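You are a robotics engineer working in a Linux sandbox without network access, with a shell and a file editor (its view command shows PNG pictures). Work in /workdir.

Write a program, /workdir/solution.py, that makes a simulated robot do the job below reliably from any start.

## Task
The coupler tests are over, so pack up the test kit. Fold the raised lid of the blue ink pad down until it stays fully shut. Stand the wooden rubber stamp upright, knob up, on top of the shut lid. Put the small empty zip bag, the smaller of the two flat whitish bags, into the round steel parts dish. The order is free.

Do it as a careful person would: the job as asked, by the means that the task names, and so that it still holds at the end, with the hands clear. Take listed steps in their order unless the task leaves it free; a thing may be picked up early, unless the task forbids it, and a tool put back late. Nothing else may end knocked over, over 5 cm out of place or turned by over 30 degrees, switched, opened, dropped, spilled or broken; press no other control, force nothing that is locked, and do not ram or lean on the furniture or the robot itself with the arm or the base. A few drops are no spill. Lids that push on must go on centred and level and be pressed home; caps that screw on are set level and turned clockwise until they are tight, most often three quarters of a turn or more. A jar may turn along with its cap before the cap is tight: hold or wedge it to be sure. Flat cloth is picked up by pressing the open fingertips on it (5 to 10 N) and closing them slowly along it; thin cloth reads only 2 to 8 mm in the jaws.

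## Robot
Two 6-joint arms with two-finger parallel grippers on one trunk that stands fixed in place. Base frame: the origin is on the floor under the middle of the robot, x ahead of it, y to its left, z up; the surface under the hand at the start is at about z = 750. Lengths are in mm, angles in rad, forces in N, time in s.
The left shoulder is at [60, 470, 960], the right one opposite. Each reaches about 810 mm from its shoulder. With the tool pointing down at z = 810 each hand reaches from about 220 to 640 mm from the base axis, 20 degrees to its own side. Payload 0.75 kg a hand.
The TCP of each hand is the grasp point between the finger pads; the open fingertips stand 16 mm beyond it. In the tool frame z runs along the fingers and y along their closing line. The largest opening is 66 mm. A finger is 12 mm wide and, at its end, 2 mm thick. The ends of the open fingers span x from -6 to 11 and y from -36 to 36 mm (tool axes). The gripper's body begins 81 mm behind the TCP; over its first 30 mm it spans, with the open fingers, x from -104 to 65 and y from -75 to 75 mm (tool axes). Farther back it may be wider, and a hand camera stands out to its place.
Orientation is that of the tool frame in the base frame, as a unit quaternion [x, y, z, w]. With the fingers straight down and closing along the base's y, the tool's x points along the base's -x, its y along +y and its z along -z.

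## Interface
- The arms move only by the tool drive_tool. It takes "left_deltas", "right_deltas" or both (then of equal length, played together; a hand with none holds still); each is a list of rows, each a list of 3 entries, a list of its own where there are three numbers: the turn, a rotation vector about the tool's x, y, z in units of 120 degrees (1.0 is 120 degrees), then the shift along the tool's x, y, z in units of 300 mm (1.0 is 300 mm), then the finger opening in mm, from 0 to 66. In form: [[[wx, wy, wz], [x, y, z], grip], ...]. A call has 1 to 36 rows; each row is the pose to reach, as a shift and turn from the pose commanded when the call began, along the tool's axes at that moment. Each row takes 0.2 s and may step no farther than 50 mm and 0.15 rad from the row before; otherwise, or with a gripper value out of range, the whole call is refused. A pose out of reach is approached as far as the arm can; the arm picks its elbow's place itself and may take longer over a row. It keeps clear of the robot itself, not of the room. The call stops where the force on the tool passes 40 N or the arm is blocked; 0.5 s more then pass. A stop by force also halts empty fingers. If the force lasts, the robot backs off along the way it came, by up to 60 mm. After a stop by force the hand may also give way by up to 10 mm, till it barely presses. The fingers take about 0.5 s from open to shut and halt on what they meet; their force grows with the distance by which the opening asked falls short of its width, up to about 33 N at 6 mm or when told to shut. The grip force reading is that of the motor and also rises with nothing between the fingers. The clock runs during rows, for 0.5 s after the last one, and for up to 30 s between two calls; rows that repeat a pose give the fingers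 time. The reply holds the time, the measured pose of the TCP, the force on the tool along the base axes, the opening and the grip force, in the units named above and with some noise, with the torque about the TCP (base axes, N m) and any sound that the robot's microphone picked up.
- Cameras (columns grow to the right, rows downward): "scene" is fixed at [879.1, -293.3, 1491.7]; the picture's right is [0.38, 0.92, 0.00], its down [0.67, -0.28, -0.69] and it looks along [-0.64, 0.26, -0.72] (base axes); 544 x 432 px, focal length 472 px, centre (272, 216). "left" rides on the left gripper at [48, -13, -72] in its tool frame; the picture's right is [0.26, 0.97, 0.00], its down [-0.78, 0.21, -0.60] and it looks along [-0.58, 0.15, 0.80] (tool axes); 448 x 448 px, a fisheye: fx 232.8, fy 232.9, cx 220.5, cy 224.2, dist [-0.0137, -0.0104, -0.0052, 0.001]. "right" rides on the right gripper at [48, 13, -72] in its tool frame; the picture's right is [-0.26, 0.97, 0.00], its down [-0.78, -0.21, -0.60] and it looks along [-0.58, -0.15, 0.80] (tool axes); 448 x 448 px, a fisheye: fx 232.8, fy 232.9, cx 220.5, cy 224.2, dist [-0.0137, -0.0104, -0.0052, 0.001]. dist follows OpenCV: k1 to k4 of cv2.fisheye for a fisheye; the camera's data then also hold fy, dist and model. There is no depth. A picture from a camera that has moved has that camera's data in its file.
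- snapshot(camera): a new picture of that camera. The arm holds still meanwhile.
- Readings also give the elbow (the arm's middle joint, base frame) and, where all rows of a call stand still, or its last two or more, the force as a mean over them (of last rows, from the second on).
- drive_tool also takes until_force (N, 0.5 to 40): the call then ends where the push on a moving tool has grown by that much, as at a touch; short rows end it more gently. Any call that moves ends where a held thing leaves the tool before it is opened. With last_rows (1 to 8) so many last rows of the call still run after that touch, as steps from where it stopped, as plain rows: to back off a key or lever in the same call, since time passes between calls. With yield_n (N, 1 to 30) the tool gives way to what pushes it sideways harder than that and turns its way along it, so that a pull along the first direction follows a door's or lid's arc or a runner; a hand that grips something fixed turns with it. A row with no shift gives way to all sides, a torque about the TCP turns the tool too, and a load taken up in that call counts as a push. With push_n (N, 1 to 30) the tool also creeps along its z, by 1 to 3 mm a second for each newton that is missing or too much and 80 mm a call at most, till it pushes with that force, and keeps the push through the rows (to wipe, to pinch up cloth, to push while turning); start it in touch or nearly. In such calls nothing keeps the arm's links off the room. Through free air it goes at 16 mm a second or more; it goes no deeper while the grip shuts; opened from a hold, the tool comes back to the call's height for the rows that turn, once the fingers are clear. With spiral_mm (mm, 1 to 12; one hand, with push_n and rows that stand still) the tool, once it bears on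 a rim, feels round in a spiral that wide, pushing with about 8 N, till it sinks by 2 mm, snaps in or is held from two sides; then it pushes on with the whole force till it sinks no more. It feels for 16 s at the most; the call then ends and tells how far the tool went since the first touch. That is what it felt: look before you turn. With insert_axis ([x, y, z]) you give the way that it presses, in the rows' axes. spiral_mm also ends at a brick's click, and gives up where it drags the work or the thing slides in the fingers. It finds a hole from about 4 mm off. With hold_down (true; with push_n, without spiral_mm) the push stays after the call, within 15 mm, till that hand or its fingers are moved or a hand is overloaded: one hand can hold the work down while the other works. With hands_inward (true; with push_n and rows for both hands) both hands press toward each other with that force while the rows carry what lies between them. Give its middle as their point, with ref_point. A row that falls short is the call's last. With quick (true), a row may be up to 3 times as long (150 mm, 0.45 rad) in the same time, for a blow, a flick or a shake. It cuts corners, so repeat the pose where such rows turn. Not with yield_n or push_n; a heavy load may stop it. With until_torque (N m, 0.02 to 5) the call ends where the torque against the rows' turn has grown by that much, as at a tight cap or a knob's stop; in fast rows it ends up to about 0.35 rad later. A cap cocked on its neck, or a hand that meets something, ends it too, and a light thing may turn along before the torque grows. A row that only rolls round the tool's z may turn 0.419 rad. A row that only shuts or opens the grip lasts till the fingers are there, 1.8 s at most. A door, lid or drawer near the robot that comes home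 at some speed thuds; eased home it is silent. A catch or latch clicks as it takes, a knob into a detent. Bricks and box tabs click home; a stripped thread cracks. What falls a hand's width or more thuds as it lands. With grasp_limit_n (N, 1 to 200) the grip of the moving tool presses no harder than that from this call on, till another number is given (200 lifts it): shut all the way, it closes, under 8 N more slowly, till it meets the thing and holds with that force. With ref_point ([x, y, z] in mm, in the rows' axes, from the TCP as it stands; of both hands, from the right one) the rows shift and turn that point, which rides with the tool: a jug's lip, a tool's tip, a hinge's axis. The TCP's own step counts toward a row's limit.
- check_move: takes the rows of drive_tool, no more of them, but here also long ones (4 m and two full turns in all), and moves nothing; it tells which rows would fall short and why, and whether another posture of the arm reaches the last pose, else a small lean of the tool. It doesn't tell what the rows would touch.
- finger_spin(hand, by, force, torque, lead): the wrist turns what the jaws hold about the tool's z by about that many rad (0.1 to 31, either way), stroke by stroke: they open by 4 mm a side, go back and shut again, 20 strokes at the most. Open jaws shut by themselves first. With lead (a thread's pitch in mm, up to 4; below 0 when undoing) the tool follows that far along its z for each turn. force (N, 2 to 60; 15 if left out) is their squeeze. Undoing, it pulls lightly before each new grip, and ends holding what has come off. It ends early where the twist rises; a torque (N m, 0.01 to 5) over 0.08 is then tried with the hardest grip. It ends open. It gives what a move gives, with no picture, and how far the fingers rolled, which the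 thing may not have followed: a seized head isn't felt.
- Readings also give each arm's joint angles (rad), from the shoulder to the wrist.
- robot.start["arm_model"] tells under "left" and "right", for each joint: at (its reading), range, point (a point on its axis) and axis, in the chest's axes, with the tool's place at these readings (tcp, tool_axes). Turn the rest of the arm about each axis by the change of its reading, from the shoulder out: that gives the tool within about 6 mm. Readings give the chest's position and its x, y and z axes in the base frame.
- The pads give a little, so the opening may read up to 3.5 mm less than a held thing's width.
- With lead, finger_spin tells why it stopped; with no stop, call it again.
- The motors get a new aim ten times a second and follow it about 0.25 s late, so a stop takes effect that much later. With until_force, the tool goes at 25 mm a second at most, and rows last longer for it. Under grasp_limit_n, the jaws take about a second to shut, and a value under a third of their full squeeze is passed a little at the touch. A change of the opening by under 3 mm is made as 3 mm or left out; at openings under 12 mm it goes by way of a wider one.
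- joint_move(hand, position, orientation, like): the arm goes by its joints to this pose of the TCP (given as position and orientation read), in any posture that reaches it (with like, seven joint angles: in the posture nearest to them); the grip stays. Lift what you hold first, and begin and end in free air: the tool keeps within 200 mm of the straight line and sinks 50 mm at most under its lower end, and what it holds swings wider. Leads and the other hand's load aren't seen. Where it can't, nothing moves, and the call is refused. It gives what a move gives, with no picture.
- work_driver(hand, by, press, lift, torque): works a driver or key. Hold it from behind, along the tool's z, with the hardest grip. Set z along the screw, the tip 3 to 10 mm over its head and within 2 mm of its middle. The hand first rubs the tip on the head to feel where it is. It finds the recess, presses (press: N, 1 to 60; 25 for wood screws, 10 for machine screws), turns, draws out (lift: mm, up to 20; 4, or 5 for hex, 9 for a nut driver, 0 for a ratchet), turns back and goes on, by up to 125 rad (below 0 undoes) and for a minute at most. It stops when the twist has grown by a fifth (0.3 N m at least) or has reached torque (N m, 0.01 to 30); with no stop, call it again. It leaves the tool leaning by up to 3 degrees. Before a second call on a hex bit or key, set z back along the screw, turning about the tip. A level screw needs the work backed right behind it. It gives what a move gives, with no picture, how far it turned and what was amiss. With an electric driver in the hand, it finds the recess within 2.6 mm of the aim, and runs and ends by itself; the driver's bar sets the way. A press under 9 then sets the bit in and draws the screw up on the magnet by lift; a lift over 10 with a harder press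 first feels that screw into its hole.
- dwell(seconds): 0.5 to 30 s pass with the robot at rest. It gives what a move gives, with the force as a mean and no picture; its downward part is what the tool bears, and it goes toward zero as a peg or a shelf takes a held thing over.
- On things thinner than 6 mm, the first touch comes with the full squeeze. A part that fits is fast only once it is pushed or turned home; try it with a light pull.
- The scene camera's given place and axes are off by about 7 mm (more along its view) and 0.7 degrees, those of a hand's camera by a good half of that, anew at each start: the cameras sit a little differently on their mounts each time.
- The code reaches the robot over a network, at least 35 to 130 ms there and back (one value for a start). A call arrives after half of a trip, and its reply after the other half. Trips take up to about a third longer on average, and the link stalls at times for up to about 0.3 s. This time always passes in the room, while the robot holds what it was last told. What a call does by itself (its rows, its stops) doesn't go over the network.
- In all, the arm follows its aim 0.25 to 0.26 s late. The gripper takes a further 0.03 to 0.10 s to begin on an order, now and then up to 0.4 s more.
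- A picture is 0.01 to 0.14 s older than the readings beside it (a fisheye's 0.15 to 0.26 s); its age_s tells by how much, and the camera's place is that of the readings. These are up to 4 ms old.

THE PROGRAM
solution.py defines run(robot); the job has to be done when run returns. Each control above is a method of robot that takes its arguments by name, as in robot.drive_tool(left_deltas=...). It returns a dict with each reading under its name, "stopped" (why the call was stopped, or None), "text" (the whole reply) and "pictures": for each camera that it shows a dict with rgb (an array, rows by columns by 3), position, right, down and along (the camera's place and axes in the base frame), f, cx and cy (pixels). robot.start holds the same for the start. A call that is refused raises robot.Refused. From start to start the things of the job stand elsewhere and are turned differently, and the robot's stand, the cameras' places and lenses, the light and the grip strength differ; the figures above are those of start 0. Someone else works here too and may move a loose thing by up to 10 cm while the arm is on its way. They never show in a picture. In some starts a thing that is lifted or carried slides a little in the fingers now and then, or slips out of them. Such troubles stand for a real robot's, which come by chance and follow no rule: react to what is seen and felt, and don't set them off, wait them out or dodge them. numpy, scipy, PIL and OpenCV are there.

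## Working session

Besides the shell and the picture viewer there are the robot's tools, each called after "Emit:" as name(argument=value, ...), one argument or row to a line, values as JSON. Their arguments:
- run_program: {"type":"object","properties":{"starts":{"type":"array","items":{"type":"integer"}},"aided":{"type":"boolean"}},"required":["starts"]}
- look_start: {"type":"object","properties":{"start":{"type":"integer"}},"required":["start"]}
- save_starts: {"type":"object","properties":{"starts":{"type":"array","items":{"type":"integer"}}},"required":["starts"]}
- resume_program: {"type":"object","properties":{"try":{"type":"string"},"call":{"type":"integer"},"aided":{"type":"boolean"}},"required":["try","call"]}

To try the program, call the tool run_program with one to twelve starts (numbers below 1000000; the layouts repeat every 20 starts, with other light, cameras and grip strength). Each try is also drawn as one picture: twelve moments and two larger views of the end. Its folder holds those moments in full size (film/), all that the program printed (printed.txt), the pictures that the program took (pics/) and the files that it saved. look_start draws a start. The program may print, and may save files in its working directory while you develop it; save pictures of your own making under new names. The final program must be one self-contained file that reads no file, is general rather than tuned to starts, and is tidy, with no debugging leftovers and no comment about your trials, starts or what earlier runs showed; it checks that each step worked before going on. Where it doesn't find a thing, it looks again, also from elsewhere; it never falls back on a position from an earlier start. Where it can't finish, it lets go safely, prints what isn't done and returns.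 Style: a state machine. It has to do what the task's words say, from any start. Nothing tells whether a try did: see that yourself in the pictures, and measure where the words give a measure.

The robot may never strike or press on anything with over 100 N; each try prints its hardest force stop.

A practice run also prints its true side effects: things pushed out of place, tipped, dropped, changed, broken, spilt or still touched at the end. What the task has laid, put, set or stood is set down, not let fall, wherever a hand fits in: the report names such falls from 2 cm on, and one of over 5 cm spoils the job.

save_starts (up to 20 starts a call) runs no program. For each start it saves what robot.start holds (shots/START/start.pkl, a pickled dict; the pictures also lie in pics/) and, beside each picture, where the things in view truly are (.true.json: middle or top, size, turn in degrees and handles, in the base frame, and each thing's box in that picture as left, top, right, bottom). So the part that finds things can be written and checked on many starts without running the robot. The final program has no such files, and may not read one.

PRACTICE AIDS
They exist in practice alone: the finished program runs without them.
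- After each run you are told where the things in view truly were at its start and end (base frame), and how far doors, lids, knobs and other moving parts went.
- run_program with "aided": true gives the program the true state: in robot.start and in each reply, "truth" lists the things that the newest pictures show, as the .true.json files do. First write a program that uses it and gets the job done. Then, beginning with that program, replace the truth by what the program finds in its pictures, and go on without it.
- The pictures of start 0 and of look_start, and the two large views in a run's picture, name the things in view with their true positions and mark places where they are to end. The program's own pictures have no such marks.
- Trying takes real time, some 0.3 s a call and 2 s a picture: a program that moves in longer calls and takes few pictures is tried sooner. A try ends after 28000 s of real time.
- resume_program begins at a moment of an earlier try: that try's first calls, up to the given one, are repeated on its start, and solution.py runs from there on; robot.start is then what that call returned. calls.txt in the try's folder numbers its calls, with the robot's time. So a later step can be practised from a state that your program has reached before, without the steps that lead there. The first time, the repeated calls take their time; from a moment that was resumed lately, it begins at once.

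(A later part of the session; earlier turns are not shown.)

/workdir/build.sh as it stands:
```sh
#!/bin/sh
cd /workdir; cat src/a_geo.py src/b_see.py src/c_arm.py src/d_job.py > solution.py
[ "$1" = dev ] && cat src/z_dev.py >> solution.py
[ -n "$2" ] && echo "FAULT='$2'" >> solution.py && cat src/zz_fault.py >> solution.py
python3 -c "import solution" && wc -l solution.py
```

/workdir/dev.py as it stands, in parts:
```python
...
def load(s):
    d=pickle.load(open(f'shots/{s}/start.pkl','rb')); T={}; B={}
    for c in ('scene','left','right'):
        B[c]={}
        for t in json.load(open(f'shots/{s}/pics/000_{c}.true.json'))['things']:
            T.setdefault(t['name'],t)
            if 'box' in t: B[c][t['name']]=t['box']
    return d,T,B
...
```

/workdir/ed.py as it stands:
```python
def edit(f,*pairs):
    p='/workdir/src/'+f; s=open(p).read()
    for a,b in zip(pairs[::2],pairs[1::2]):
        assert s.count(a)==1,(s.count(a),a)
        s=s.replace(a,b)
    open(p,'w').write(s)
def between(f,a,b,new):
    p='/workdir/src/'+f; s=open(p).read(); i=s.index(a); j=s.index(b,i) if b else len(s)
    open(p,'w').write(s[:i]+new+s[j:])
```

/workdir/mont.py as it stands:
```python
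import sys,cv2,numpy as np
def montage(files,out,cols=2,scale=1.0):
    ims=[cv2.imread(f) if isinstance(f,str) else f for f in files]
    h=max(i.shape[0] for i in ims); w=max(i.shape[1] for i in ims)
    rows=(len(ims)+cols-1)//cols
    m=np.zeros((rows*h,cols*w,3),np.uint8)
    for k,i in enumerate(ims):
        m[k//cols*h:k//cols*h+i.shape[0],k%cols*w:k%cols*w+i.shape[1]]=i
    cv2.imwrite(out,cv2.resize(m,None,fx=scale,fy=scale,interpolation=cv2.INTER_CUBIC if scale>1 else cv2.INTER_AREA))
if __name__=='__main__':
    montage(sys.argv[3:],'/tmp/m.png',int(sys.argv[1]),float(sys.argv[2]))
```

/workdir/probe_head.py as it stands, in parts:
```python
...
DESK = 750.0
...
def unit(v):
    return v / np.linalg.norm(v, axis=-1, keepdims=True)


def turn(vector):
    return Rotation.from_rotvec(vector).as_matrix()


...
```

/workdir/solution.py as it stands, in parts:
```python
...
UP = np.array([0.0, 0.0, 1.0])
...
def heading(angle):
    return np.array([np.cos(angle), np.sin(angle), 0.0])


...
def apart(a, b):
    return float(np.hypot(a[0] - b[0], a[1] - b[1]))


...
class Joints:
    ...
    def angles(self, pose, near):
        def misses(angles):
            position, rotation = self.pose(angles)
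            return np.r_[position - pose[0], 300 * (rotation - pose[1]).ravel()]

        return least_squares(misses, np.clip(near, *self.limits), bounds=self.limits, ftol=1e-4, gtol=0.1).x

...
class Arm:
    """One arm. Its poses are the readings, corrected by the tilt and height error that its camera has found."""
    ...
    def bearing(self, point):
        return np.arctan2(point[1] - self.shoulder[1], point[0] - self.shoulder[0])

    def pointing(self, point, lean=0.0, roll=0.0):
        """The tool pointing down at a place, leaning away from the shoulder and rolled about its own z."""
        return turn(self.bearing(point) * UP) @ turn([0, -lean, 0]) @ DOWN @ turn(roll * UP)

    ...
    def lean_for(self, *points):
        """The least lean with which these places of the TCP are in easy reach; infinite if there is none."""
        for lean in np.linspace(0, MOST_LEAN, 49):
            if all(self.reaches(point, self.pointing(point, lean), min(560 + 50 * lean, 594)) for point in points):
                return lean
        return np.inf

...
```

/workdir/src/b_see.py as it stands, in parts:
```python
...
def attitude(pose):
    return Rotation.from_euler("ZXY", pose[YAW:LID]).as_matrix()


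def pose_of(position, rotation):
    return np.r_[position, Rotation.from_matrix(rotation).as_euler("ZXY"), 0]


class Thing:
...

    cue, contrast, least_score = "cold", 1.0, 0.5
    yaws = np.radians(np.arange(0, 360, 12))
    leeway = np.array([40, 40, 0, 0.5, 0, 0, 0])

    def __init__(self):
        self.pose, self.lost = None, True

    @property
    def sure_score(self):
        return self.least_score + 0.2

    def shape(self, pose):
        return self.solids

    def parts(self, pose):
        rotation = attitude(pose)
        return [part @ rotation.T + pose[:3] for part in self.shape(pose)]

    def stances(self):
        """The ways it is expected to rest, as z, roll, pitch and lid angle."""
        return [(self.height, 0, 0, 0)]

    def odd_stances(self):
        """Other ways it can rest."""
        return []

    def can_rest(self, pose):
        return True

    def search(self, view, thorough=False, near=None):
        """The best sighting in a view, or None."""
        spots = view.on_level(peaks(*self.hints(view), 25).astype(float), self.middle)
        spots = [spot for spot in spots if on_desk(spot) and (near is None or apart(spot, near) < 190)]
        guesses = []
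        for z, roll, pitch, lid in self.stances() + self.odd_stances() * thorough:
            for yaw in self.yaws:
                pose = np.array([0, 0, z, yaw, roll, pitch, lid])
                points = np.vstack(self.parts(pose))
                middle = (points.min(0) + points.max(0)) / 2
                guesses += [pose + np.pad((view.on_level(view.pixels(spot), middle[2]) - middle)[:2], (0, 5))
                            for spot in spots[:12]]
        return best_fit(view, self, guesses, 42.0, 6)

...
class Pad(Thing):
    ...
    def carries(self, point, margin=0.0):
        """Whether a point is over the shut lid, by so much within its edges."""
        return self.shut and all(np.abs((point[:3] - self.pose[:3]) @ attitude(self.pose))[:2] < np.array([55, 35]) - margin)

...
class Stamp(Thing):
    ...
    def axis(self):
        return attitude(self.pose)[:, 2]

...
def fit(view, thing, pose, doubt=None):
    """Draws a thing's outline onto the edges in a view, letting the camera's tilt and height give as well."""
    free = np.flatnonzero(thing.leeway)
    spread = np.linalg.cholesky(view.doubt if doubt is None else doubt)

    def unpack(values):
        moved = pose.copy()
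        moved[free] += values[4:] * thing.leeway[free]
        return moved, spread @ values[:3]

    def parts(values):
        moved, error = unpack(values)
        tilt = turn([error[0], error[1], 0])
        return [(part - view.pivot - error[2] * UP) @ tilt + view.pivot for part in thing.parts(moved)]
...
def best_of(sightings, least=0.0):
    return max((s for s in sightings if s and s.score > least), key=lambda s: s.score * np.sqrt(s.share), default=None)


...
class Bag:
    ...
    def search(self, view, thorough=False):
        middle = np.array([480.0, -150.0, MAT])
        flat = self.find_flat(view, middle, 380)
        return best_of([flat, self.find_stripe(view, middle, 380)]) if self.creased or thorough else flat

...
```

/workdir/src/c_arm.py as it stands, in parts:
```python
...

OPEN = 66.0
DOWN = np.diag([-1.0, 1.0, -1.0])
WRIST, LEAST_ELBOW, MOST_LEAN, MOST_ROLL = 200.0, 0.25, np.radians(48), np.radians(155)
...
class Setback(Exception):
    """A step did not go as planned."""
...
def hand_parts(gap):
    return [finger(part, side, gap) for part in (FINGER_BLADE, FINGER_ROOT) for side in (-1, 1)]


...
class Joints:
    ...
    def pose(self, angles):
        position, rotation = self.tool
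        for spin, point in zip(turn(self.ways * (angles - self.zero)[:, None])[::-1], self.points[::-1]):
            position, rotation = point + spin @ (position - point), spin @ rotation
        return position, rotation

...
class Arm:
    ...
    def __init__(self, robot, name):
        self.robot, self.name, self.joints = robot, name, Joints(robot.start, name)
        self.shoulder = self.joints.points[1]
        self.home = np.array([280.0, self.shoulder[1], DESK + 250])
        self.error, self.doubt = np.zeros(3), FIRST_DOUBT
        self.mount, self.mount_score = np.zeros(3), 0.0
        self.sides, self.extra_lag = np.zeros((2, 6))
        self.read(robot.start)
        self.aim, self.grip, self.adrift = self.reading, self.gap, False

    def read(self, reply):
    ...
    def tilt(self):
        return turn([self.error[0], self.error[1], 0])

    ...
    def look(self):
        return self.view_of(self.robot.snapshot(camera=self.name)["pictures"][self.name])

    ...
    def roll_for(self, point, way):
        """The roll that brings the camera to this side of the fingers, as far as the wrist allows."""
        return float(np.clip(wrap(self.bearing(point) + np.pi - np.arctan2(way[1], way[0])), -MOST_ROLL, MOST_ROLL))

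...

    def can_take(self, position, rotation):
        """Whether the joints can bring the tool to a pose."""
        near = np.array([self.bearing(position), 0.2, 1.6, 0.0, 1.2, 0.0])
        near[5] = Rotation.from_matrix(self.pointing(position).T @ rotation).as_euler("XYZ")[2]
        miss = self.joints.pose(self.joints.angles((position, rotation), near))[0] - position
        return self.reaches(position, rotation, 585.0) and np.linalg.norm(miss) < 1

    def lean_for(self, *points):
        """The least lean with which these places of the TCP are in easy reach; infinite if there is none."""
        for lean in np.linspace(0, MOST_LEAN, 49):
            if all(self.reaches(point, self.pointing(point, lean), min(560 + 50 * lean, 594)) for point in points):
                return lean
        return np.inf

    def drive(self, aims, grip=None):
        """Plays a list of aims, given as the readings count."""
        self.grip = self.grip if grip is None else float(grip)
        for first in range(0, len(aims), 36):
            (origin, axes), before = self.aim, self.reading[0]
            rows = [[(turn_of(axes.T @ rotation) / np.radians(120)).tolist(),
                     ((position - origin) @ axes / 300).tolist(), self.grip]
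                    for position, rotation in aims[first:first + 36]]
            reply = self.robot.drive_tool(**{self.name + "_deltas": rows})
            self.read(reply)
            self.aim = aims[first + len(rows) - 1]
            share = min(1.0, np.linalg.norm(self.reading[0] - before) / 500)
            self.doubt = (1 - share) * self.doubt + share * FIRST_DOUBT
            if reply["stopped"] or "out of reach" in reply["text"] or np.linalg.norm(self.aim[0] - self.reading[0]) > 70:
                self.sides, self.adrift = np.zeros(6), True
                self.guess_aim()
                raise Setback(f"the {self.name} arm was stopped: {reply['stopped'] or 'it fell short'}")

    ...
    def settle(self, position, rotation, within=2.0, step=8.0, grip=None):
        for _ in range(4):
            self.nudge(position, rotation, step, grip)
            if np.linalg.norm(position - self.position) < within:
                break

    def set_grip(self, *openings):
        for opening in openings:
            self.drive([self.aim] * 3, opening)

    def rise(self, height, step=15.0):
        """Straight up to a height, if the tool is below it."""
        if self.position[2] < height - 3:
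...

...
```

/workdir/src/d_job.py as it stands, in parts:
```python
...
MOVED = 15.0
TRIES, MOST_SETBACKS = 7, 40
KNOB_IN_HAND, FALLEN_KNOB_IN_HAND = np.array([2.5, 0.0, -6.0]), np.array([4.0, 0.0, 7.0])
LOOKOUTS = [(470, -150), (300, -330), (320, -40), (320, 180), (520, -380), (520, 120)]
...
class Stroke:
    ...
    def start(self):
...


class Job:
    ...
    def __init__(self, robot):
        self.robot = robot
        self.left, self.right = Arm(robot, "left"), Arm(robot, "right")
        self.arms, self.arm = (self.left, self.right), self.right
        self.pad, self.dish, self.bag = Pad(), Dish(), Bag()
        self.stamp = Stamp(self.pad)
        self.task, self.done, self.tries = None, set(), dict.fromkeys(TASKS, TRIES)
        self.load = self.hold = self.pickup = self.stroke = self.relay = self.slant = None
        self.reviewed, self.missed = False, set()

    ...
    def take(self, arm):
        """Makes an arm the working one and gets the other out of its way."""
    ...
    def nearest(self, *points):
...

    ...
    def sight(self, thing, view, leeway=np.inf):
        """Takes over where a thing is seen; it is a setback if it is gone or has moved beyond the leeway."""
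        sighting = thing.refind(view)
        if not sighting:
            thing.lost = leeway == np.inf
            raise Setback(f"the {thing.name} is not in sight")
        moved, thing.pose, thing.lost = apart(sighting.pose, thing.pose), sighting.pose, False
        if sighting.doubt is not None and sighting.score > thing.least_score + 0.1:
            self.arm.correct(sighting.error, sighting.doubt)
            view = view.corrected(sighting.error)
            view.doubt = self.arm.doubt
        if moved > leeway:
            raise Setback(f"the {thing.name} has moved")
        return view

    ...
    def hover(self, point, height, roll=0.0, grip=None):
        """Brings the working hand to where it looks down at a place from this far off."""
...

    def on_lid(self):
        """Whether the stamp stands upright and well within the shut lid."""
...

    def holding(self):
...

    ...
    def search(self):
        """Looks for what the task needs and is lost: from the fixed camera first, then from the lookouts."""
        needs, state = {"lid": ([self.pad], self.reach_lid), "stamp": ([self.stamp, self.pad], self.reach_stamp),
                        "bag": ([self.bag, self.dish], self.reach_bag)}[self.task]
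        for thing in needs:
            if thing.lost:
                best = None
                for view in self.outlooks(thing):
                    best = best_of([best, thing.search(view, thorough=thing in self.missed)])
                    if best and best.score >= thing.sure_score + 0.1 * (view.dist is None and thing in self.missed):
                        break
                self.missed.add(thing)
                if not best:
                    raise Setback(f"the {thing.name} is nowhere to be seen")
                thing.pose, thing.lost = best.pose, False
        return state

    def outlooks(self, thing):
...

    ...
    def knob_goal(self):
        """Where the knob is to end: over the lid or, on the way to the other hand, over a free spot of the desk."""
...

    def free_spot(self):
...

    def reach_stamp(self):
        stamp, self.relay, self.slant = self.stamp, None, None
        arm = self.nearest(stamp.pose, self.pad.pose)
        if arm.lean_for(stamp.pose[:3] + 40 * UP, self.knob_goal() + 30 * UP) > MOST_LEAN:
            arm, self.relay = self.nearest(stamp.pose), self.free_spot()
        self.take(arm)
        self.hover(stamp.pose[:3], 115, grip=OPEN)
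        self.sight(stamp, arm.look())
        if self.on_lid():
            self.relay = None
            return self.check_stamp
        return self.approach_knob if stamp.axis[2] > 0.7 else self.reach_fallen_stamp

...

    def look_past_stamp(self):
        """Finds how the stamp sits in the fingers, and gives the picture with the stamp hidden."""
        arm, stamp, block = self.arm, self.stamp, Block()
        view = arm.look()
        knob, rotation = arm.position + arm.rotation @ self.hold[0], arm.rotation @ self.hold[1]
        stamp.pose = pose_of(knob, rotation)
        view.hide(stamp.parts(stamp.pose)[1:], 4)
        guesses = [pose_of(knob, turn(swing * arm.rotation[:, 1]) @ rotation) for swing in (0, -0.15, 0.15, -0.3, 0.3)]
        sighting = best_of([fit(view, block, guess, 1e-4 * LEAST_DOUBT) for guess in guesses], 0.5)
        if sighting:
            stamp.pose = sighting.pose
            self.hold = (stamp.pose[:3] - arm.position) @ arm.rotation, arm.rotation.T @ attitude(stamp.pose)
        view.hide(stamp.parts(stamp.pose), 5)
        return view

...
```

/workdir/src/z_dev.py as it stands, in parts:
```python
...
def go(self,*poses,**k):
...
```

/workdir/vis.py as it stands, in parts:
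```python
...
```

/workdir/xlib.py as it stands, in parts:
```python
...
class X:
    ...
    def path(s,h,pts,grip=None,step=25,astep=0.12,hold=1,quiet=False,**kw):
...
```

```bash
cd /workdir && sed -n 300,530p src/d_job.py
```

```text
        """Finds how the stamp sits in the fingers, and gives the picture with the stamp hidden."""
        arm, stamp, block = self.arm, self.stamp, Block()
        view = arm.look()
        knob, rotation = arm.position + arm.rotation @ self.hold[0], arm.rotation @ self.hold[1]
        stamp.pose = pose_of(knob, rotation)
        view.hide(stamp.parts(stamp.pose)[1:], 4)
        guesses = [pose_of(knob, turn(swing * arm.rotation[:, 1]) @ rotation) for swing in (0, -0.15, 0.15, -0.3, 0.3)]
        sighting = best_of([fit(view, block, guess, 1e-4 * LEAST_DOUBT) for guess in guesses], 0.5)
        if sighting:
            stamp.pose = sighting.pose
            self.hold = (stamp.pose[:3] - arm.position) @ arm.rotation, arm.rotation.T @ attitude(stamp.pose)
        view.hide(stamp.parts(stamp.pose), 5)
        return view

    def setting(self, clearance):
        """The tool's pose that has the held stamp upright and so far above its goal."""
        arm, goal = self.arm, self.knob_goal() + clearance * UP
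        rotation = turn((arm.bearing(goal) - arm.bearing(arm.position)) * UP) @ arm.rotation
        rotation = turn(np.cross(rotation @ self.hold[1][:, 2], UP)) @ rotation
        return goal - rotation @ self.hold[0], rotation

    def carry_stamp(self):
        arm = self.arm
        for _ in range(3):
            position, rotation = self.setting(14)
            if not arm.reaches(position, rotation):
                self.relay = self.free_spot()
                position, rotation = self.setting(14)
            way = np.linspace(arm.position, position, 12)
            for thing, top in ((self.pad, DESK + self.pad.top), (self.dish, self.dish.height)):
                if thing.pose is not None and min(apart(place, thing.pose) for place in way) < 115:
                    position[2] = max(position[2], self.setting(top + 14 + self.stamp.foot - self.knob_goal()[2])[0][2])
            arm.rise(position[2] - 3, 8.0)
            arm.go((position + 12 * UP, rotation), step=22.0)
            view = self.look_past_stamp()
            if self.relay is None:
                self.sight(self.pad, view)
            if apart(self.stamp.pose, self.knob_goal()) < 25:
                return self.set_stamp
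        raise Setback("the stamp does not get over its place")

    def set_stamp(self):
        arm = self.arm
        arm.settle(*self.setting(9), within=3.0)
        view = self.look_past_stamp()
        if self.relay is None:
            self.sight(self.pad, view, MOVED)
        position, rotation = self.setting(4)
        arm.nudge(position, rotation, 4.0)
        if not arm.touch_down(position[2] - 15, 3.0):
            raise Setback("the stamp meets nothing to stand on")
        self.stamp.pose = np.r_[(arm.position + arm.rotation @ self.hold[0])[:2], self.knob_goal()[2],
                                self.stamp.pose[YAW], 0, 0, 0]
        self.load = None
        arm.set_grip(22, 32, OPEN)
        arm.rise(arm.position[2] + 60, 10.0)
        return self.check_stamp if self.relay is None else self.choose

    def check_stamp(self):
        view = self.sight(self.stamp, self.arm.look())
        view.hide(self.stamp.parts(self.stamp.pose))
        self.sight(self.pad, view)
        if not self.on_lid():
            raise Setback("the stamp does not stand well on the lid")
        self.done.add("stamp")
        return self.choose

    # ------------------------------------------------------------ the bag

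    def pinch(self, clearance):
        """The tool's pose that has both fingertips level and so far above the bag."""
        spot = self.bag.pose[:3]
        lean = self.lean(spot + 25 * UP)
        rotation = self.arm.pointing(spot, lean)
        return spot + clearance * UP - rotation @ [np.interp(lean, [0, 0.1], [4.5, 9.5]), 0, FINGERTIP], rotation

    def reach_bag(self):
        bag, arm = self.bag, self.take(self.right)
        self.hover(bag.pose[:3], 145, grip=44 if bag.creased else 36)
        view = self.sight(bag, arm.look())
        if apart(bag.pose, self.dish.pose) < 50:
            return self.check_bag
        levelled = False
        for back, clearance in ((50, 0), (0, 14)):
            position, rotation = self.pinch(clearance)
            if back:
                arm.go((position - back * rotation[:, 2], rotation))
            else:
                arm.settle(position, rotation, within=3.0)
            before, view = view, arm.look()
            error = level(before, view, bag.pose[:3])
            if error is not None:
                arm.correct(error)
                view, levelled = view.corrected(error), True
            self.sight(bag, view, MOVED + 10 * bag.creased)
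        if not levelled:
            raise Setback("the slope of the hand is not known")
        return self.pinch_bag

    def pinch_bag(self):
        arm, bag = self.arm, self.bag
        position, rotation = self.pinch(6)
        arm.settle(position, rotation, within=3.0)
        if not arm.touch_down(position[2] - 18, 6.5):
            raise Setback("the fingers do not meet the desk")
        self.load, self.pickup, bag.creased = bag, (arm.position, arm.rotation), True
        arm.set_grip(30, 20, 12, 0)
        arm.rise(arm.position[2] + 35, 8.0)
        if not self.holding():
            raise Setback("the pinch missed the bag")
        return self.carry_bag

    def over_dish(self, height):
        spot = np.r_[self.dish.pose[:2], height]
        rotation = self.arm.pointing(spot, self.lean(spot + 60 * UP))
        return spot - FINGERTIP * rotation[:, 2], rotation

    def top_along(self, start, end):
        """The height of the stamp or the pad, if the hand would pass close to them."""
        way = cKDTree(np.linspace(start[:2], end[:2], 30))
        parts = [part for thing in (self.stamp, self.pad) if thing.pose is not None for part in thing.parts(thing.pose)]
        return max([part[:, 2].max() for part in parts if way.query(part[:, :2])[0].min() < 70], default=DESK - 50)

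    def carry_bag(self):
        arm, dish = self.arm, self.dish
        position, rotation = self.over_dish(dish.height + 45)
        short = position + unit((arm.position - position) * [1, 1, 0]) * min(200, apart(arm.position, position))
        height = self.top_along(arm.position, position) + 25 + FINGERTIP
        arm.rise(height)
        way = [np.r_[place[:2], max(z, height)]
               for place, z in ((short, arm.position[2] + 10), (short, short[2] + 8), (position, position[2] + 8))]
        arm.go(*[(place, arm.pointing(place, self.lean(place + 20 * UP))) for place in way[:2]], (way[2], rotation), step=25.0)
        self.sight(dish, arm.look())
        arm.go(self.over_dish(dish.height + 30), step=20.0)
        self.sight(dish, arm.look(), MOVED)
        return self.drop_bag

    def drop_bag(self):
        arm, dish = self.arm, self.dish
        arm.settle(*self.over_dish(dish.floor + 12), within=3.0)
        self.sight(dish, arm.look(), MOVED)
        if not self.holding():
            raise Setback("the bag has slipped out")
        self.load, self.bag.pose = None, np.r_[dish.pose[:2], dish.floor, 0, 0, 0, 0]
        arm.set_grip(8, 16, 28, 44)
        arm.rise(dish.floor + 85, 10.0)
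        return self.check_bag

    def check_bag(self):
        bag, dish = self.bag, self.dish
        for roll in (None, 1.5, -1.5):
            if roll:
                self.hover(np.r_[dish.pose[:2], dish.floor], 110, roll)
            view = self.sight(dish, self.arm.look())
            floor = np.r_[dish.pose[:2], dish.floor]
            sighting = bag.find_stripe(view, floor, 50) or bag.find_flat(view, floor, 10)
            if sighting and apart(sighting.pose, floor) < 50:
                bag.pose = sighting.pose
                self.done.add("bag")
                return self.choose
        bag.lost = True
        raise Setback("the bag is not seen in the dish")

    # ------------------------------------------------------------ setbacks and the end

    def recover(self):
        """Goes on with a thing that is still held, as long as its goal can be found."""
        self.stamp.upset |= self.task == "stamp"
        if not self.holding():
            return self.get_clear
        goal = self.pad if self.load is self.stamp else self.dish
        if goal.lost:
            self.adopt(goal, goal.search(self.scene()))
        if goal.lost or self.tries[self.task] <= 0:
            return self.put_back
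        self.tries[self.task] -= 1
        if self.load is self.bag:
            self.arm.rise(self.dish.height + 45 + FINGERTIP)
            return self.carry_bag
        return self.carry_stamp if self.slant is None else self.right_stamp

    def put_back(self):
        """Sets the held thing down where it was taken from."""
        arm, (position, rotation) = self.arm, self.pickup
        height = max(arm.position[2], position[2] + 35)
        arm.rise(height)
        arm.go((np.r_[position[:2], height], rotation), (position + 12 * UP, rotation), step=22.0)
        arm.touch_down(position[2] - 10, 3.0)
        return self.get_clear

    def get_clear(self):
        """Opens the fingers if they had a load, which is then looked for below them, and rises."""
        arm, load, self.load = self.arm, self.load, None
        if load is not None:
            load.pose = np.r_[arm.position[:2], load.height, load.pose[YAW], 0, 0, 0]
            arm.set_grip(22, 32, 44)
        arm.rise(TRAVEL)
        return self.choose

    def review(self):
        """Sees that the lid and the stamp are still as they were left."""
        self.reviewed = True
        if "stamp" in self.done:
            self.done.remove("stamp")
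            self.take(self.nearest(self.pad.pose))
            self.hover(self.stamp.pose[:3], 90, grip=OPEN)
            self.relay = None
            return self.check_stamp
        return self.choose

    def finish(self):
        for arm in self.arms:
            self.arm = arm
            arm.park()
        return None


def run(robot):
    job = Job(robot)
    state, setbacks = job.survey, 0
    while state and setbacks < MOST_SETBACKS:
        try:
            state = state()
        except (Setback, robot.Refused) as setback:
            print(f"{state.__name__}: {setback}")
            state, setbacks = job.get_clear if state == job.put_back else job.recover, setbacks + 1
    undone = [text for task, text in TASKS.items() if task not in job.done]
    print("Not done: " + "; ".join(undone) if undone else "Done.")
```

```bash
cd /workdir && tail -45 solution.py | cut -c1-260; ls runs | tail -20; cat t33.py; cat tr.py; cat summ.py | head -60
```

```text
            place = start + share * (end - start)
            needed = min(self.lean_for(place), MOST_LEAN)
            poses.append((place, self.pointing(place, max(share * (lean + tip) - tip, needed), spin + share * (roll - spin))))
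        self.go(*poses, (point, self.pointing(point, lean, roll)), step=45.0, grip=grip)

    def park(self):
        if apart(self.position, self.home) > 40 or self.position[2] < TRAVEL:
            self.travel(self.home)

    def touch_down(self, lowest, force):
        """Sinks in small steps until the tool stalls and pushes so much beyond the friction; tells if it did."""
        self.go((self.position - 2.0 * UP, self.rotation))
        limit, stalled = np.clip(self.push, *FRICTION) + force, 0
        while self.position[2] > lowest:
            before = self.position[2]
            self.drive([(self.aim[0] - 2.0 * UP, self.aim[1])] * 3)
            stalled = stalled + 1 if before - self.position[2] < 0.9 else 0
            if self.push > limit + (0 if stalled else 2.5) or stalled > 25:
                return True
        return False

START={'stopped': None, 'time_s': 0.0, 'left_position': [329.0, 130.7, 1000.5], 'left_orientation': [0.002, 1.0, 0.005, -0.004], 'left_ft_force': [0.5, -0.9, 0.3], 'left_moment': [-0.01, -0.06, 0.01], 'left_finger_gap': 66.1, 'left_gripper_force': 0.0, 'left_j
np.set_printoptions(suppress=True,precision=1)
class W:
    def __init__(s,r): s.r=r; s.start=START; s.extra={}
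    def drive_tool(s,**k):
        r=s.r.drive_tool(**k,**s.extra); s.last=r
        t=[x for x in r.get('truth',[]) if x['name']=='rubber stamp']
        print(r['right_position'],r['right_finger_gap'],r['right_gripper_force'],t and (t[0]['centre'],t[0]['tilt']),r['stopped']); return r
    def snapshot(s,**k): return s.r.snapshot(**k)
def run(robot):
    w=W(robot); a=Arm(w,'right'); a.read(robot.dwell(seconds=0.5)); a.grip=66; a.adrift=True; a.guess_aim()
    st=Stamp(Pad()); st.pose=np.array([436.9,-31.5,764.5,np.radians(143),np.pi/2,0,0])
    def grasp():
        k=st.pose[:3]; roll=min((a.roll_for(k,s*st.axis) for s in(-1,1)),key=abs)
        R=a.pointing(k,a.lean_for(k+90*UP),roll); return k-R@np.array([3,0,5.]),R
    for back in(100,50,15):
        p,R=grasp(); a.settle(p-back*R[:,2],R,step=20); s=st.refind(a.look()); print('seen',s.score,s.pose[:3],np.degrees(s.pose[3:6]),np.degrees(s.error[:2]),s.error[2])
        st.pose=s.pose; a.correct(s.error,s.doubt)
    a.settle(*grasp())
    a.set_grip(40)
    w.extra={'grasp_limit_n':1}
    a.set_grip(0,0)
    for h in(15,15,20,20,15): a.rise(a.position[2]+h,5.0)
    a.set_grip(0,0); a.look()
014_start23
014_start24
014_start25
014_start27
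014_start28
014_start29
015_start29
016_start28
016_start29
016_start30
016_start31
017_start28
018_start28
019_start28
020_start28
021_start27
022_start32
022_start33
022_start34
023_start33
import pickle,glob,numpy as np,sys,re
from scipy.spatial.transform import Rotation as R
np.set_printoptions(suppress=True,precision=2,linewidth=170)
for d in sorted(sum((glob.glob(f'runs/{p}*') for p in sys.argv[1:]),[])):
    try: L=pickle.load(open(d+'/log.pkl','rb'))
    except Exception: continue
    S={}
    for l in open(d+'/out.txt'):
        m=re.match(r'(\d+) == (\w+)',l)
        if m: S[int(m[1])]=m[2]
    seen={}
    for k,(n,kw,r) in enumerate(L):
        if n!='drive_tool' or isinstance(r,str): continue
        h=[x for x in kw if x.endswith('_deltas')][0][:-7]; a=r[h+'_joint angles']; st=S[max(j for j in S if j<k)]
        if (a[5]<0.33 or abs(a[4])>0.3) and seen.get(st,(9,))[0]>a[5]:
            seen[st]=(a[5],k,h[0],np.array(r[h+'_position']).round(),'j5',a[4],'lean',round(np.degrees(np.arccos(-R.from_quat(r[h+'_orientation']).as_matrix()[2,2]))))
    for st,v in seen.items(): print(d[5:],st,*v)
import sys,pickle,numpy as np
L=pickle.load(open(f'runs/{sys.argv[1]}/log.pkl','rb')); a,b=int(sys.argv[2]),int(sys.argv[3]); last=None; T={}
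for k,(n,kw,r) in enumerate(L):
    if isinstance(r,str): continue
    for t in r.get('truth',[]): T[t['name']]=t
    g=lambda n,*ks:[(list(map(int,T[n][q])) if isinstance(T[n].get(q),list) else T[n].get(q)) for q in ks] if n in T else None
    row=('pad',g('ink pad','centre','yaw','tilt'),g('ink pad lid','now'),'st',g('rubber stamp','centre','yaw','tilt'),'bag',g('zip bag','centre','lies_open'),'dish',g('steel parts dish','centre'))
    if row!=last and a<=k<=b: print(k,*row)
    last=row
import json,pickle,sys
import numpy as np
for s in range(20):
    d=pickle.load(open(f'shots/{s}/start.pkl','rb'))
    T={}
    for c in ('scene','left','right'):
        for t in json.load(open(f'shots/{s}/pics/000_{c}.true.json'))['things']:
            T.setdefault(t['name'],t)
    print('==',s,'L',d['left_position'],'R',d['right_position'],'chest',d['chest position'],'cam',d['pictures']['scene']['position'],d['pictures']['scene']['along'],d['pictures']['scene']['f'])
    for n in ('ink pad','ink pad lid','rubber stamp','zip bag','steel parts dish','dish'):
        t=T.get(n)
        if t is None: print('  no',n); continue
        print('  ',{k:v for k,v in t.items() if k not in('box','own_corners','moves','shut_open')})
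    print('   others:',[(n,t.get('centre')) for n,t in T.items() if n not in ('ink pad','ink pad lid','rubber stamp','zip bag','steel parts dish','dish')]) if s<3 else None
```

```bash
cd /workdir && python3 t33.py 012 013 014 016 | cut -c1-150 | head -60; python3 - <<'E'
import pickle,numpy as np
np.set_printoptions(suppress=True,precision=2,linewidth=170)
d=pickle.load(open('shots/0/start.pkl','rb'))
print(d['arm_model']['right'])
E
```

```text
012_start10 reach_stamp 0.087 56 r [ 391. -190.  859.] j5 -1.738 lean 40
012_start10 recover 0.227 83 r [ 385. -194.  910.] j5 -0.419 lean 39
012_start6 reach_stamp 0.328 49 r [ 401. -161.  798.] j5 0.133 lean 23
013_start10 reach_stamp 0.169 49 r [ 403. -163.  806.] j5 -0.281 lean 30
013_start10 grip_stamp 0.169 51 r [ 404. -162.  806.] j5 -0.265 lean 30
014_start17 reach_stamp 0.307 52 r [ 440. -119.  810.] j5 0.124 lean 29
014_start17 grip_stamp 0.307 54 r [ 442. -120.  810.] j5 0.112 lean 29
014_start19 reach_stamp 0.061 50 r [ 333. -202.  802.] j5 -0.902 lean 29
014_start19 grip_stamp 0.058 52 r [ 333. -200.  803.] j5 -0.916 lean 29
014_start28 reach_stamp 0.319 58 r [ 316. -115.  805.] j5 0.068 lean 22
014_start28 grip_stamp 0.312 60 r [ 317. -113.  806.] j5 0.079 lean 23
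016_start28 approach_knob 0.258 58 r [ 317. -114.  804.] j5 0.087 lean 25
016_start28 grip_stamp 0.258 60 r [ 318. -113.  805.] j5 0.086 lean 25
016_start30 approach_knob 0.199 49 r [ 404. -160.  805.] j5 -0.318 lean 29
016_start30 grip_stamp 0.187 52 r [ 405. -158.  806.] j5 -0.342 lean 30
016_start31 approach_knob 0.072 49 r [ 335. -197.  809.] j5 0.325 lean 29
016_start31 grip_stamp 0.07 51 r [ 334. -197.  809.] j5 0.229 lean 29
{'at': [1.07198, 0.39759, 0.0, 1.04475, -0.00052, 1.71182, 1.06971], 'range': [[-3.05433, 3.05433], [-1.81514, 1.22173], [0.0, 0.0], [0.03491, 3.10669], [-3.05433, 3.05433], [-1.8326, 2.19911], [-3.05433, 3.05433]], 'point': [[60.0, -470.0, -48.1], [60.0, -470.0, 0.0], [60.0, -470.0, 0.0], [141.8, -319.8, 253.6], [236.7, -145.6, 279.2], [284.2, -58.5, 292.0], [283.6, -59.7, 187.3]], 'axis': [[0.0, 0.0, 1.0], [-0.8781, 0.4784, 0.0], [0.0, 0.0, 0.0], [-0.8781, 0.4784, 0.0], [0.4744, 0.8709, 0.1283], [-0.8781, 0.4784, -0.0004], [-0.0056, -0.0111, -0.9999]], 'slides': [False, False, False, False, False, False, False], 'tcp': [283.1, -60.7, 92.3], 'tool_axes': [[-1.0, -0.0013, 0.0048], [-0.0014, 0.9999, -0.0111], [-0.0048, -0.0111, -0.9999]]}
```

```bash
cd /workdir && python3 - <<'E'
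import json,pickle,numpy as np
for s in range(20):
    T={}
    for c in ('scene','left','right'):
        for t in json.load(open(f'shots/{s}/pics/000_{c}.true.json'))['things']:
            T.setdefault(t['name'],t)
    g=lambda n:(np.round(T[n]['centre'][:2]).astype(int).tolist(),int(T[n].get('yaw',0))) if n in T else None
    print(s,'pad',g('ink pad'),'stamp',g('rubber stamp'),'dish',g('steel parts dish'),'bag',g('zip bag'))
E
```

```text
0 pad ([281, 193], -82) stamp ([278, -85], -59) dish ([267, -262], -137) bag ([613, -102], 0)
1 pad ([286, 10], -176) stamp ([382, -148], 171) dish ([401, -377], 56) bag ([663, -152], 0)
2 pad ([258, 169], -112) stamp ([304, -24], 71) dish ([322, -215], -120) bag ([613, -102], 0)
3 pad ([341, 54], -6) stamp ([379, -139], 62) dish ([313, -397], -51) bag ([663, -152], 0)
4 pad ([410, 98], -114) stamp ([301, -40], 118) dish ([401, -304], 5) bag ([663, -152], 0)
5 pad ([277, 73], -171) stamp ([332, -5], 164) dish ([336, -299], 138) bag ([663, -152], 0)
6 pad ([356, 66], 66) stamp ([395, -157], -90) dish ([290, -342], 128) bag ([613, -152], 0)
7 pad ([336, 136], -146) stamp ([267, -60], -166) dish ([322, -231], -111) bag ([613, -102], 0)
8 pad ([295, 181], 42) stamp ([309, -108], -66) dish ([299, -399], 73) bag ([613, -152], 0)
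9 pad ([247, -112], -170) stamp ([334, -5], -75) dish ([271, -295], -87) bag ([613, -202], 0)
10 pad ([350, 109], -141) stamp ([403, -176], 167) dish ([299, -397], 24) bag ([613, -202], 0)
11 pad ([344, 93], 6) stamp ([327, -197], -109) dish ([345, -467], 136) bag ([663, -252], 0)
12 pad ([269, 56], -78) stamp ([399, -16], 45) dish ([340, -270], -156) bag ([613, -102], 0)
13 pad ([294, 109], -27) stamp ([397, -80], 149) dish ([369, -242], -117) bag ([663, -152], 0)
14 pad ([289, 73], 160) stamp ([377, -58], -30) dish ([285, -202], 58) bag ([613, -102], 0)
15 pad ([273, 84], 177) stamp ([262, -6], 88) dish ([272, -278], -167) bag ([563, -152], 0)
16 pad ([360, 101], -158) stamp ([358, -90], -101) dish ([305, -301], -18) bag ([663, -152], 0)
17 pad ([434, 52], 94) stamp ([433, -118], -68) dish ([311, -325], -31) bag ([663, -152], 0)
18 pad ([274, 111], -30) stamp ([289, -55], -60) dish ([283, -328], 16) bag ([613, -102], 0)
19 pad ([407, 56], 139) stamp ([329, -206], -61) dish ([295, -406], 161) bag ([663, -252], 0)
```

```bash
cd /workdir && ./build.sh && cat > t40.py <<'E'
import json,pickle,numpy as np
from solution import *
class R: pass
for s in range(20):
    T={}
    for c in ('scene','left','right'):
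        for t in json.load(open(f'shots/{s}/pics/000_{c}.true.json'))['things']:
            T.setdefault(t['name'],t)
    r=R(); r.start=pickle.load(open(f'shots/{s}/start.pkl','rb'))
    knob=np.r_[T['rubber stamp']['centre'][:2],814]; goal=np.r_[T['ink pad']['centre'][:2],832]
    out=[]
    for n in('left','right'):
        a=Arm(r,n)
        least=a.lean_for(knob+40*UP,goal+30*UP); spare=a.lean_for(knob + 40 * UP, goal + 30 * UP + 40 * heading(a.bearing(goal)))
        def pitch(p,l):
            l=min(l,1); R_=a.pointing(p,l); near=np.array([a.bearing(p),0.2,1.6,0,1.2,0]); 
            q=a.joints.angles((p-R_@KNOB_IN_HAND,R_),near); return q[4]
        out.append(f'{n[0]} d {apart(a.shoulder,knob):.0f} {apart(a.shoulder,goal):.0f} least {np.degrees(least):.0f} spare {np.degrees(spare):.0f} pitch0 {min(pitch(knob,0),pitch(goal,0)):.2f} pl {min(pitch(knob,least),pitch(goal,least)):.2f} ps {min(pitch(knob,min(spare,.52)),pitch(goal,min(spare,.52))):.2f}')
    print(s,' | '.join(out))
E
python3 t40.py
```

```text
1400 solution.py
0 l d 596 354 least 11 spare 11 pitch0 0.81 pl 0.56 ps 0.56 | r d 442 699 least 35 spare 47 pitch0 0.93 pl -0.00 ps 0.15
1 l d 697 513 least 34 spare 34 pitch0 1.15 pl 0.22 ps 0.33 | r d 456 531 least 0 spare 5 pitch0 0.96 pl 0.96 ps 0.83
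2 l d 551 360 least 0 spare 0 pitch0 0.82 pl 0.82 ps 0.82 | r d 508 669 least 28 spare 37 pitch0 1.10 pl 0.33 ps 0.28
3 l d 688 502 least 32 spare 32 pitch0 1.12 pl 0.25 ps 0.31 | r d 460 595 least 10 spare 20 pitch0 0.97 pl 0.72 ps 0.45
4 l d 564 511 least 3 spare 3 pitch0 1.15 pl 1.07 ps 1.07 | r d 493 667 least 27 spare 37 pitch0 1.05 pl 0.33 ps 0.25
5 l d 547 453 least 0 spare 0 pitch0 1.00 pl 1.00 ps 1.00 | r d 539 585 least 8 spare 17 pitch0 1.20 pl 0.96 ps 0.71
6 l d 711 501 least 38 spare 38 pitch0 1.12 pl 0.08 ps 0.31 | r d 459 612 least 14 spare 24 pitch0 0.97 pl 0.61 ps 0.34
7 l d 569 433 least 4 spare 4 pitch0 0.96 pl 0.86 ps 0.86 | r d 459 666 least 27 spare 37 pitch0 0.97 pl 0.26 ps 0.18
8 l d 629 373 least 18 spare 18 pitch0 0.84 pl 0.41 ps 0.41 | r d 439 692 least 33 spare 45 pitch0 0.92 pl 0.05 ps 0.14
9 l d 548 611 least 14 spare 23 pitch0 1.23 pl 0.82 ps 0.56 | r d 540 404 least 0 spare 0 pitch0 0.90 pl 0.90 ps 0.90
10 l d 731 463 least 44 spare 44 pitch0 1.02 pl -0.17 ps 0.24 | r d 452 647 least 23 spare 32 pitch0 0.95 pl 0.35 ps 0.17
11 l d 719 472 least 40 spare 40 pitch0 1.04 pl -0.03 ps 0.26 | r d 382 631 least 19 spare 28 pitch0 0.81 pl 0.34 ps 0.09
12 l d 593 464 least 10 spare 10 pitch0 1.03 pl 0.77 ps 0.77 | r d 567 566 least 4 spare 13 pitch0 1.31 pl 1.18 ps 0.91
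13 l d 645 430 least 22 spare 22 pitch0 0.95 pl 0.39 ps 0.39 | r d 516 625 least 17 spare 27 pitch0 1.12 pl 0.65 ps 0.37
14 l d 616 458 least 15 spare 15 pitch0 1.01 pl 0.63 ps 0.63 | r d 520 589 least 9 spare 18 pitch0 1.13 pl 0.88 ps 0.64
15 l d 517 441 least 0 spare 0 pitch0 0.97 pl 0.97 ps 0.97 | r d 506 593 least 10 spare 19 pitch0 1.09 pl 0.82 ps 0.57
16 l d 634 475 least 19 spare 19 pitch0 1.05 pl 0.56 ps 0.56 | r d 483 645 least 22 spare 31 pitch0 1.03 pl 0.44 ps 0.23
17 l d 696 561 least 34 spare 34 pitch0 1.33 pl 0.33 ps 0.45 | r d 513 642 least 21 spare 31 pitch0 1.11 pl 0.54 ps 0.29
18 l d 573 418 least 5 spare 5 pitch0 0.93 pl 0.80 ps 0.80 | r d 474 619 least 16 spare 25 pitch0 1.01 pl 0.59 ps 0.34
19 l d 727 540 least 43 spare 43 pitch0 1.24 pl 0.02 ps 0.40 | r d 377 630 least 19 spare 28 pitch0 0.80 pl 0.33 ps 0.08
```

```bash
cd /workdir && cat t21.py; cat ed.py; cat tiles.py
```

```text
exec(open('vis.py').read())
from multiprocessing import Pool
class R:
    def __init__(s,d): s.start=d
def one(s):
    cv2.setNumThreads(1)
    d,T,B=load(s); j=Job(R(d)); j.survey(); out=[s]
    for th,n in((j.pad,'ink pad'),(j.stamp,'rubber stamp'),(j.dish,'steel parts dish'),(j.bag,'zip bag')):
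        t=T.get(n)
        if th.pose is None: out.append(n[:3]+' NONE'); continue
        if t is None: out.append(n[:3]+' notruth'); continue
        e=np.linalg.norm(th.pose[:2]-t['centre'][:2]); ye=np.degrees(th.pose[3])-t.get('yaw',0); ye=(ye+180)%360-180 if n=='ink pad' else (ye+90)%180-90 if n[0] in 'rz' else 0
        out.append(f"{n[:3]} {e:.0f} {ye:.0f}{' lost' if th.lost else ''}{' BAD' if e>40 or (abs(ye)>15 and n[0]!='z') else ''}")
    return out
if __name__=='__main__':
    for r in Pool(2).map(one,range(int(sys.argv[1]),int(sys.argv[2]))): print(*r,sep=' | ')
def edit(f,*pairs):
    p='/workdir/src/'+f; s=open(p).read()
    for a,b in zip(pairs[::2],pairs[1::2]):
        assert s.count(a)==1,(s.count(a),a)
        s=s.replace(a,b)
    open(p,'w').write(s)
def between(f,a,b,new):
    p='/workdir/src/'+f; s=open(p).read(); i=s.index(a); j=s.index(b,i) if b else len(s)
    open(p,'w').write(s[:i]+new+s[j:])
import sys,pickle
from mont import montage
# usage: tiles.py run:k,k,k run:a-b ...
ims=[]
for spec in sys.argv[1:]:
    run,ks=spec.split(':'); T=pickle.load(open(f'runs/{run}/tiles.pkl','rb')); U={}
    for k,im in T: U[k]=im
    for q in ks.split(','):
        a,b=(q.split('-')*2)[:2]; ims+=[U[k] for k in sorted(U) if int(a)<=k<=int(b)]
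montage(ims[:16],'/tmp/m.png',4,1)
```

View /workdir/start0/pics/000_scene.png

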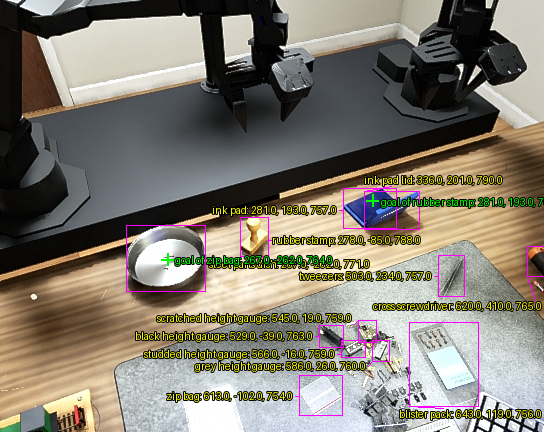

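```bash
cd /workdir && cp -r src src_v3 && cat > /tmp/e1.py <<'E'
import sys; sys.path.insert(0,'/workdir')
from ed import *
# ---- seeing
edit('b_see.py',
'''    def odd_stances(self):
        """Other ways it can rest."""
        return []

    def can_rest(self, pose):
        return True
''','''    def all_stances(self):
        """Every way it can rest."""
        return self.stances()

    def can_rest(self, pose):
        return True

    def shows_tilt(self, pose):
        """Whether its outline can be trusted to tell how the camera is tilted."""
        return True
''',
'''in self.stances() + self.odd_stances() * thorough:''','''in self.all_stances() if thorough else self.stances():''',
'''    def odd_stances(self):
        return [(DESK, 0, 0, angle) for angle in np.radians([] if self.shut else [0, 25, 50, 80, 110, 140, 170])]
''','''    def all_stances(self):
        return [(DESK, 0, 0, angle) for angle in np.radians([0] if self.shut else [0, 25, 50, 80, 110, 140, 170])]
''',
'''    def stances(self):
        upright = [(self.height + rise, 0, 0, 0) for rise in [0] + [self.pad.top] * self.pad.shut]
        return upright + self.odd_stances() * self.upset

    def odd_stances(self):
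        on_side = [(DESK + self.knob, roll, 0, 0) for roll in np.radians([90, -90])]
        return on_side + [(DESK + self.knob, 0, pitch, 0) for pitch in np.radians([108, -108])]
''','''    @property
    def lying(self):
        return self.pose is not None and self.axis[2] < 0.7

    def stances(self):
        return [stance for stance in self.all_stances() if self.upset or (stance[0] < self.height) == self.lying]

    def all_stances(self):
        upright = [(self.height + rise, 0, 0, 0) for rise in [0] + [self.pad.top] * self.pad.shut]
        on_side = [(DESK + self.knob, roll, 0, 0) for roll in np.radians([90, -90])]
        return upright + on_side + [(DESK + self.knob, 0, pitch, 0) for pitch in np.radians([108, -108])]

    def shows_tilt(self, pose):
        return attitude(pose)[2, 2] > 0.7
''',
'''        return moved, spread @ values[:3]
''','''        return moved, give * (spread @ values[:3])
''',
'''    spread = np.linalg.cholesky(view.doubt if doubt is None else doubt)
''','''    spread = np.linalg.cholesky(view.doubt if doubt is None else doubt)
    give = np.ones(3) if thing.shows_tilt(pose) else np.array([0.1, 0.1, 1.0])
''')
# ---- arm
edit('c_arm.py',
'''OPEN = 66.0
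''','''OPEN, FULL_SQUEEZE = 66.0, 200.0
''',
'''        self.aim, self.grip, self.adrift = self.reading, self.gap, False
''','''        self.aim, self.grip, self.squeeze, self.adrift = self.reading, self.gap, FULL_SQUEEZE, False
''',
'''    def drive(self, aims, grip=None):''','''    def drive(self, aims, grip=None, **options):''',
'''_deltas": rows})''','''_deltas": rows}, **options)''',
'''    def set_grip(self, *openings):
        for opening in openings:
            self.drive([self.aim] * 3, opening)
''','''    def set_grip(self, *openings, squeeze=FULL_SQUEEZE):
        for opening in openings:
            options, self.squeeze = {"grasp_limit_n": squeeze} if squeeze != self.squeeze else {}, squeeze
            self.drive([self.aim] * 3, opening, **options)
''')
between('c_arm.py','    def can_take(','    def lean_for(','''    def wrist_bend(self, point, lean):
        """The angle between the forearm and the tool; near zero the wrist would flip over."""
        near = np.array([self.bearing(point), 0.2, 1.6, 0.0, 1.2, 0.0])
        return self.joints.angles((point, self.tilt.T @ self.pointing(point, lean)), near)[4]

''')
# ---- job
edit('d_job.py',
'''np.array([4.0, 0.0, 7.0])''','''np.array([3.0, 0.0, 5.0])''',
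'''self.relay = self.slant = None''','''self.relay = None''',
'''        moved, thing.pose, thing.lost = apart(sighting.pose, thing.pose), sighting.pose, False
''','''        moved, thing.pose, thing.lost = apart(sighting.pose, thing.pose), sighting.pose, False
''',
'''                best = None
                for view in self.outlooks(thing):
                    best = best_of([best, thing.search(view, thorough=thing in self.missed)])
                    if best and best.score >= thing.sure_score + 0.1 * (view.dist is None and thing in self.missed):
                        break
''','''                best, again = None, thing in self.missed
                for view in self.outlooks(thing):
                    best = best_of([best, thing.search(view, thorough=again)])
                    if best and best.score >= thing.sure_score + (0.1 * (view.dist is None) if again else -0.1):
                        break
''',
'''        return self.carry_stamp if self.slant is None else self.right_stamp

    def put_back(self):''','''        return self.carry_stamp

    def put_back(self):''',
'''        if not self.holding():
            return self.get_clear
        goal''','''        if not self.holding() or self.pickup is None:
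            return self.get_clear
        goal''')
between('d_job.py','    def reach_stamp(self):','    def look_past_stamp(self):','''    def carrying_lean(self, arm):
        """One lean for both the knob and its goal, with reach to spare if the wrist allows; infinite if there is none."""
        knob, goal = self.stamp.pose[:3], self.knob_goal() + 30 * UP
        least = arm.lean_for(knob + 40 * UP, goal)
        if least > MOST_LEAN or min(arm.wrist_bend(place, least) for place in (knob, goal)) < 0.15:
            return np.inf
        spare = np.clip(arm.lean_for(goal + 40 * heading(arm.bearing(goal))), least, max(least, np.radians(30)))
        return max((lean for lean in np.linspace(least, spare, 5) if arm.wrist_bend(knob, lean) > 0.35), default=least)

    def reach_stamp(self):
        stamp, self.relay = self.stamp, None
        arm = self.nearest(stamp.pose, self.pad.pose)
        if stamp.lying or self.carrying_lean(arm) > MOST_LEAN:
            arm, self.relay = self.nearest(stamp.pose), self.free_spot()
        self.take(arm)
        self.hover(np.r_[stamp.pose[:2], stamp.height], 140 if stamp.upset else 115, grip=OPEN)
        self.sight(stamp, arm.look())
        stamp.upset = False
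        if self.on_lid():
            self.relay = None
            return self.check_stamp
        if stamp.lying and arm is not self.nearest(stamp.pose):
            return self.reach_stamp
        self.relay = None
        if self.carrying_lean(arm) > (0 if stamp.lying else MOST_LEAN):
            self.relay = self.free_spot()
        return self.approach_knob

    def grasp(self):
        """The tool's pose that has the knob between the fingers; they close across a stamp that is lying."""
        arm, stamp, knob = self.arm, self.stamp, self.stamp.pose[:3]
        if stamp.lying:
            way = stamp.axis * np.sign(stamp.axis @ arm.rotation[:, 0])
            rotation = arm.pointing(knob, self.lean(knob + 90 * UP), arm.roll_for(knob, way))
            position = knob - rotation @ FALLEN_KNOB_IN_HAND
            lowest = min((part @ rotation[2]).min() for part in hand_parts(40))
            return np.r_[position[:2], max(position[2], DESK + 2 - lowest)], rotation
        lean = self.carrying_lean(arm)
        rotation = arm.pointing(knob, lean if lean <= MOST_LEAN else self.lean(knob + 40 * UP))
        return knob - rotation @ KNOB_IN_HAND, rotation

    def approach_knob(self):
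        arm, stamp = self.arm, self.stamp
        for _ in range(3):
            (position, rotation), before = self.grasp(), stamp.pose
            ready = position - 50 * rotation[:, 2]
            arm.go((np.r_[ready[:2], max(ready[2], arm.position[2] - 15)], rotation), (ready, rotation), step=25.0)
            self.sight(stamp, arm.look(), 2.5 * MOVED)
            if apart(stamp.pose, before) < 10:
                break
        arm.settle(*self.grasp(), within=3.0, grip=48 if stamp.lying else OPEN)
        self.sight(stamp, arm.look(), MOVED)
        position, rotation = self.grasp()
        if np.linalg.norm(position - arm.position) > 3.5:
            arm.settle(position, rotation, within=3.0)
        self.load, self.pickup = stamp, None
        return self.right_stamp if stamp.lying else self.grip_stamp

    def right_stamp(self):
        """Lifts a lying stamp by the knob with so light a grip that it swings down to hang upright."""
        arm, stamp = self.arm, self.stamp
        arm.set_grip(40)
        arm.set_grip(0, 0, squeeze=1.0)
        if not self.holding():
            raise Setback("the fingers missed the knob")
        knob = (stamp.pose[:3] - arm.position) @ arm.rotation
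        arm.rise(arm.position[2] + stamp.foot, 4.0)
        arm.set_grip(0, squeeze=1.0)
        swing = unit(np.cross(stamp.axis, UP)) * (np.arccos(stamp.axis[2]) - 0.2)
        stamp.pose = pose_of(arm.position + arm.rotation @ knob, turn(swing) @ attitude(stamp.pose))
        return self.grip_stamp

    def grip_stamp(self):
        arm, stamp = self.arm, self.stamp
        arm.set_grip(*[36] * (arm.gap > 36), 15)
        if not self.holding():
            raise Setback("the fingers missed the knob")
        offset = (stamp.pose[:3] - arm.position) @ arm.rotation
        self.hold = offset * [1, 0, 1], arm.rotation.T @ attitude(stamp.pose)
        self.pickup = arm.position + (stamp.height - stamp.pose[Z]) * UP * (not self.pad.carries(stamp.pose)), arm.rotation
        arm.rise(arm.position[2] + stamp.height + self.pad.top + 14 - stamp.pose[Z], 8.0)
        return self.carry_stamp

''')
E
python3 /tmp/e1.py && sed -i 's/reach_fallen_stamp //' src/z_dev.py && ./build.sh dev topple && grep -n "slant\|odd_st" src/*.py; python3 t21.py 0 20 | grep -c BAD
```

```text
1526 solution.py
0
```

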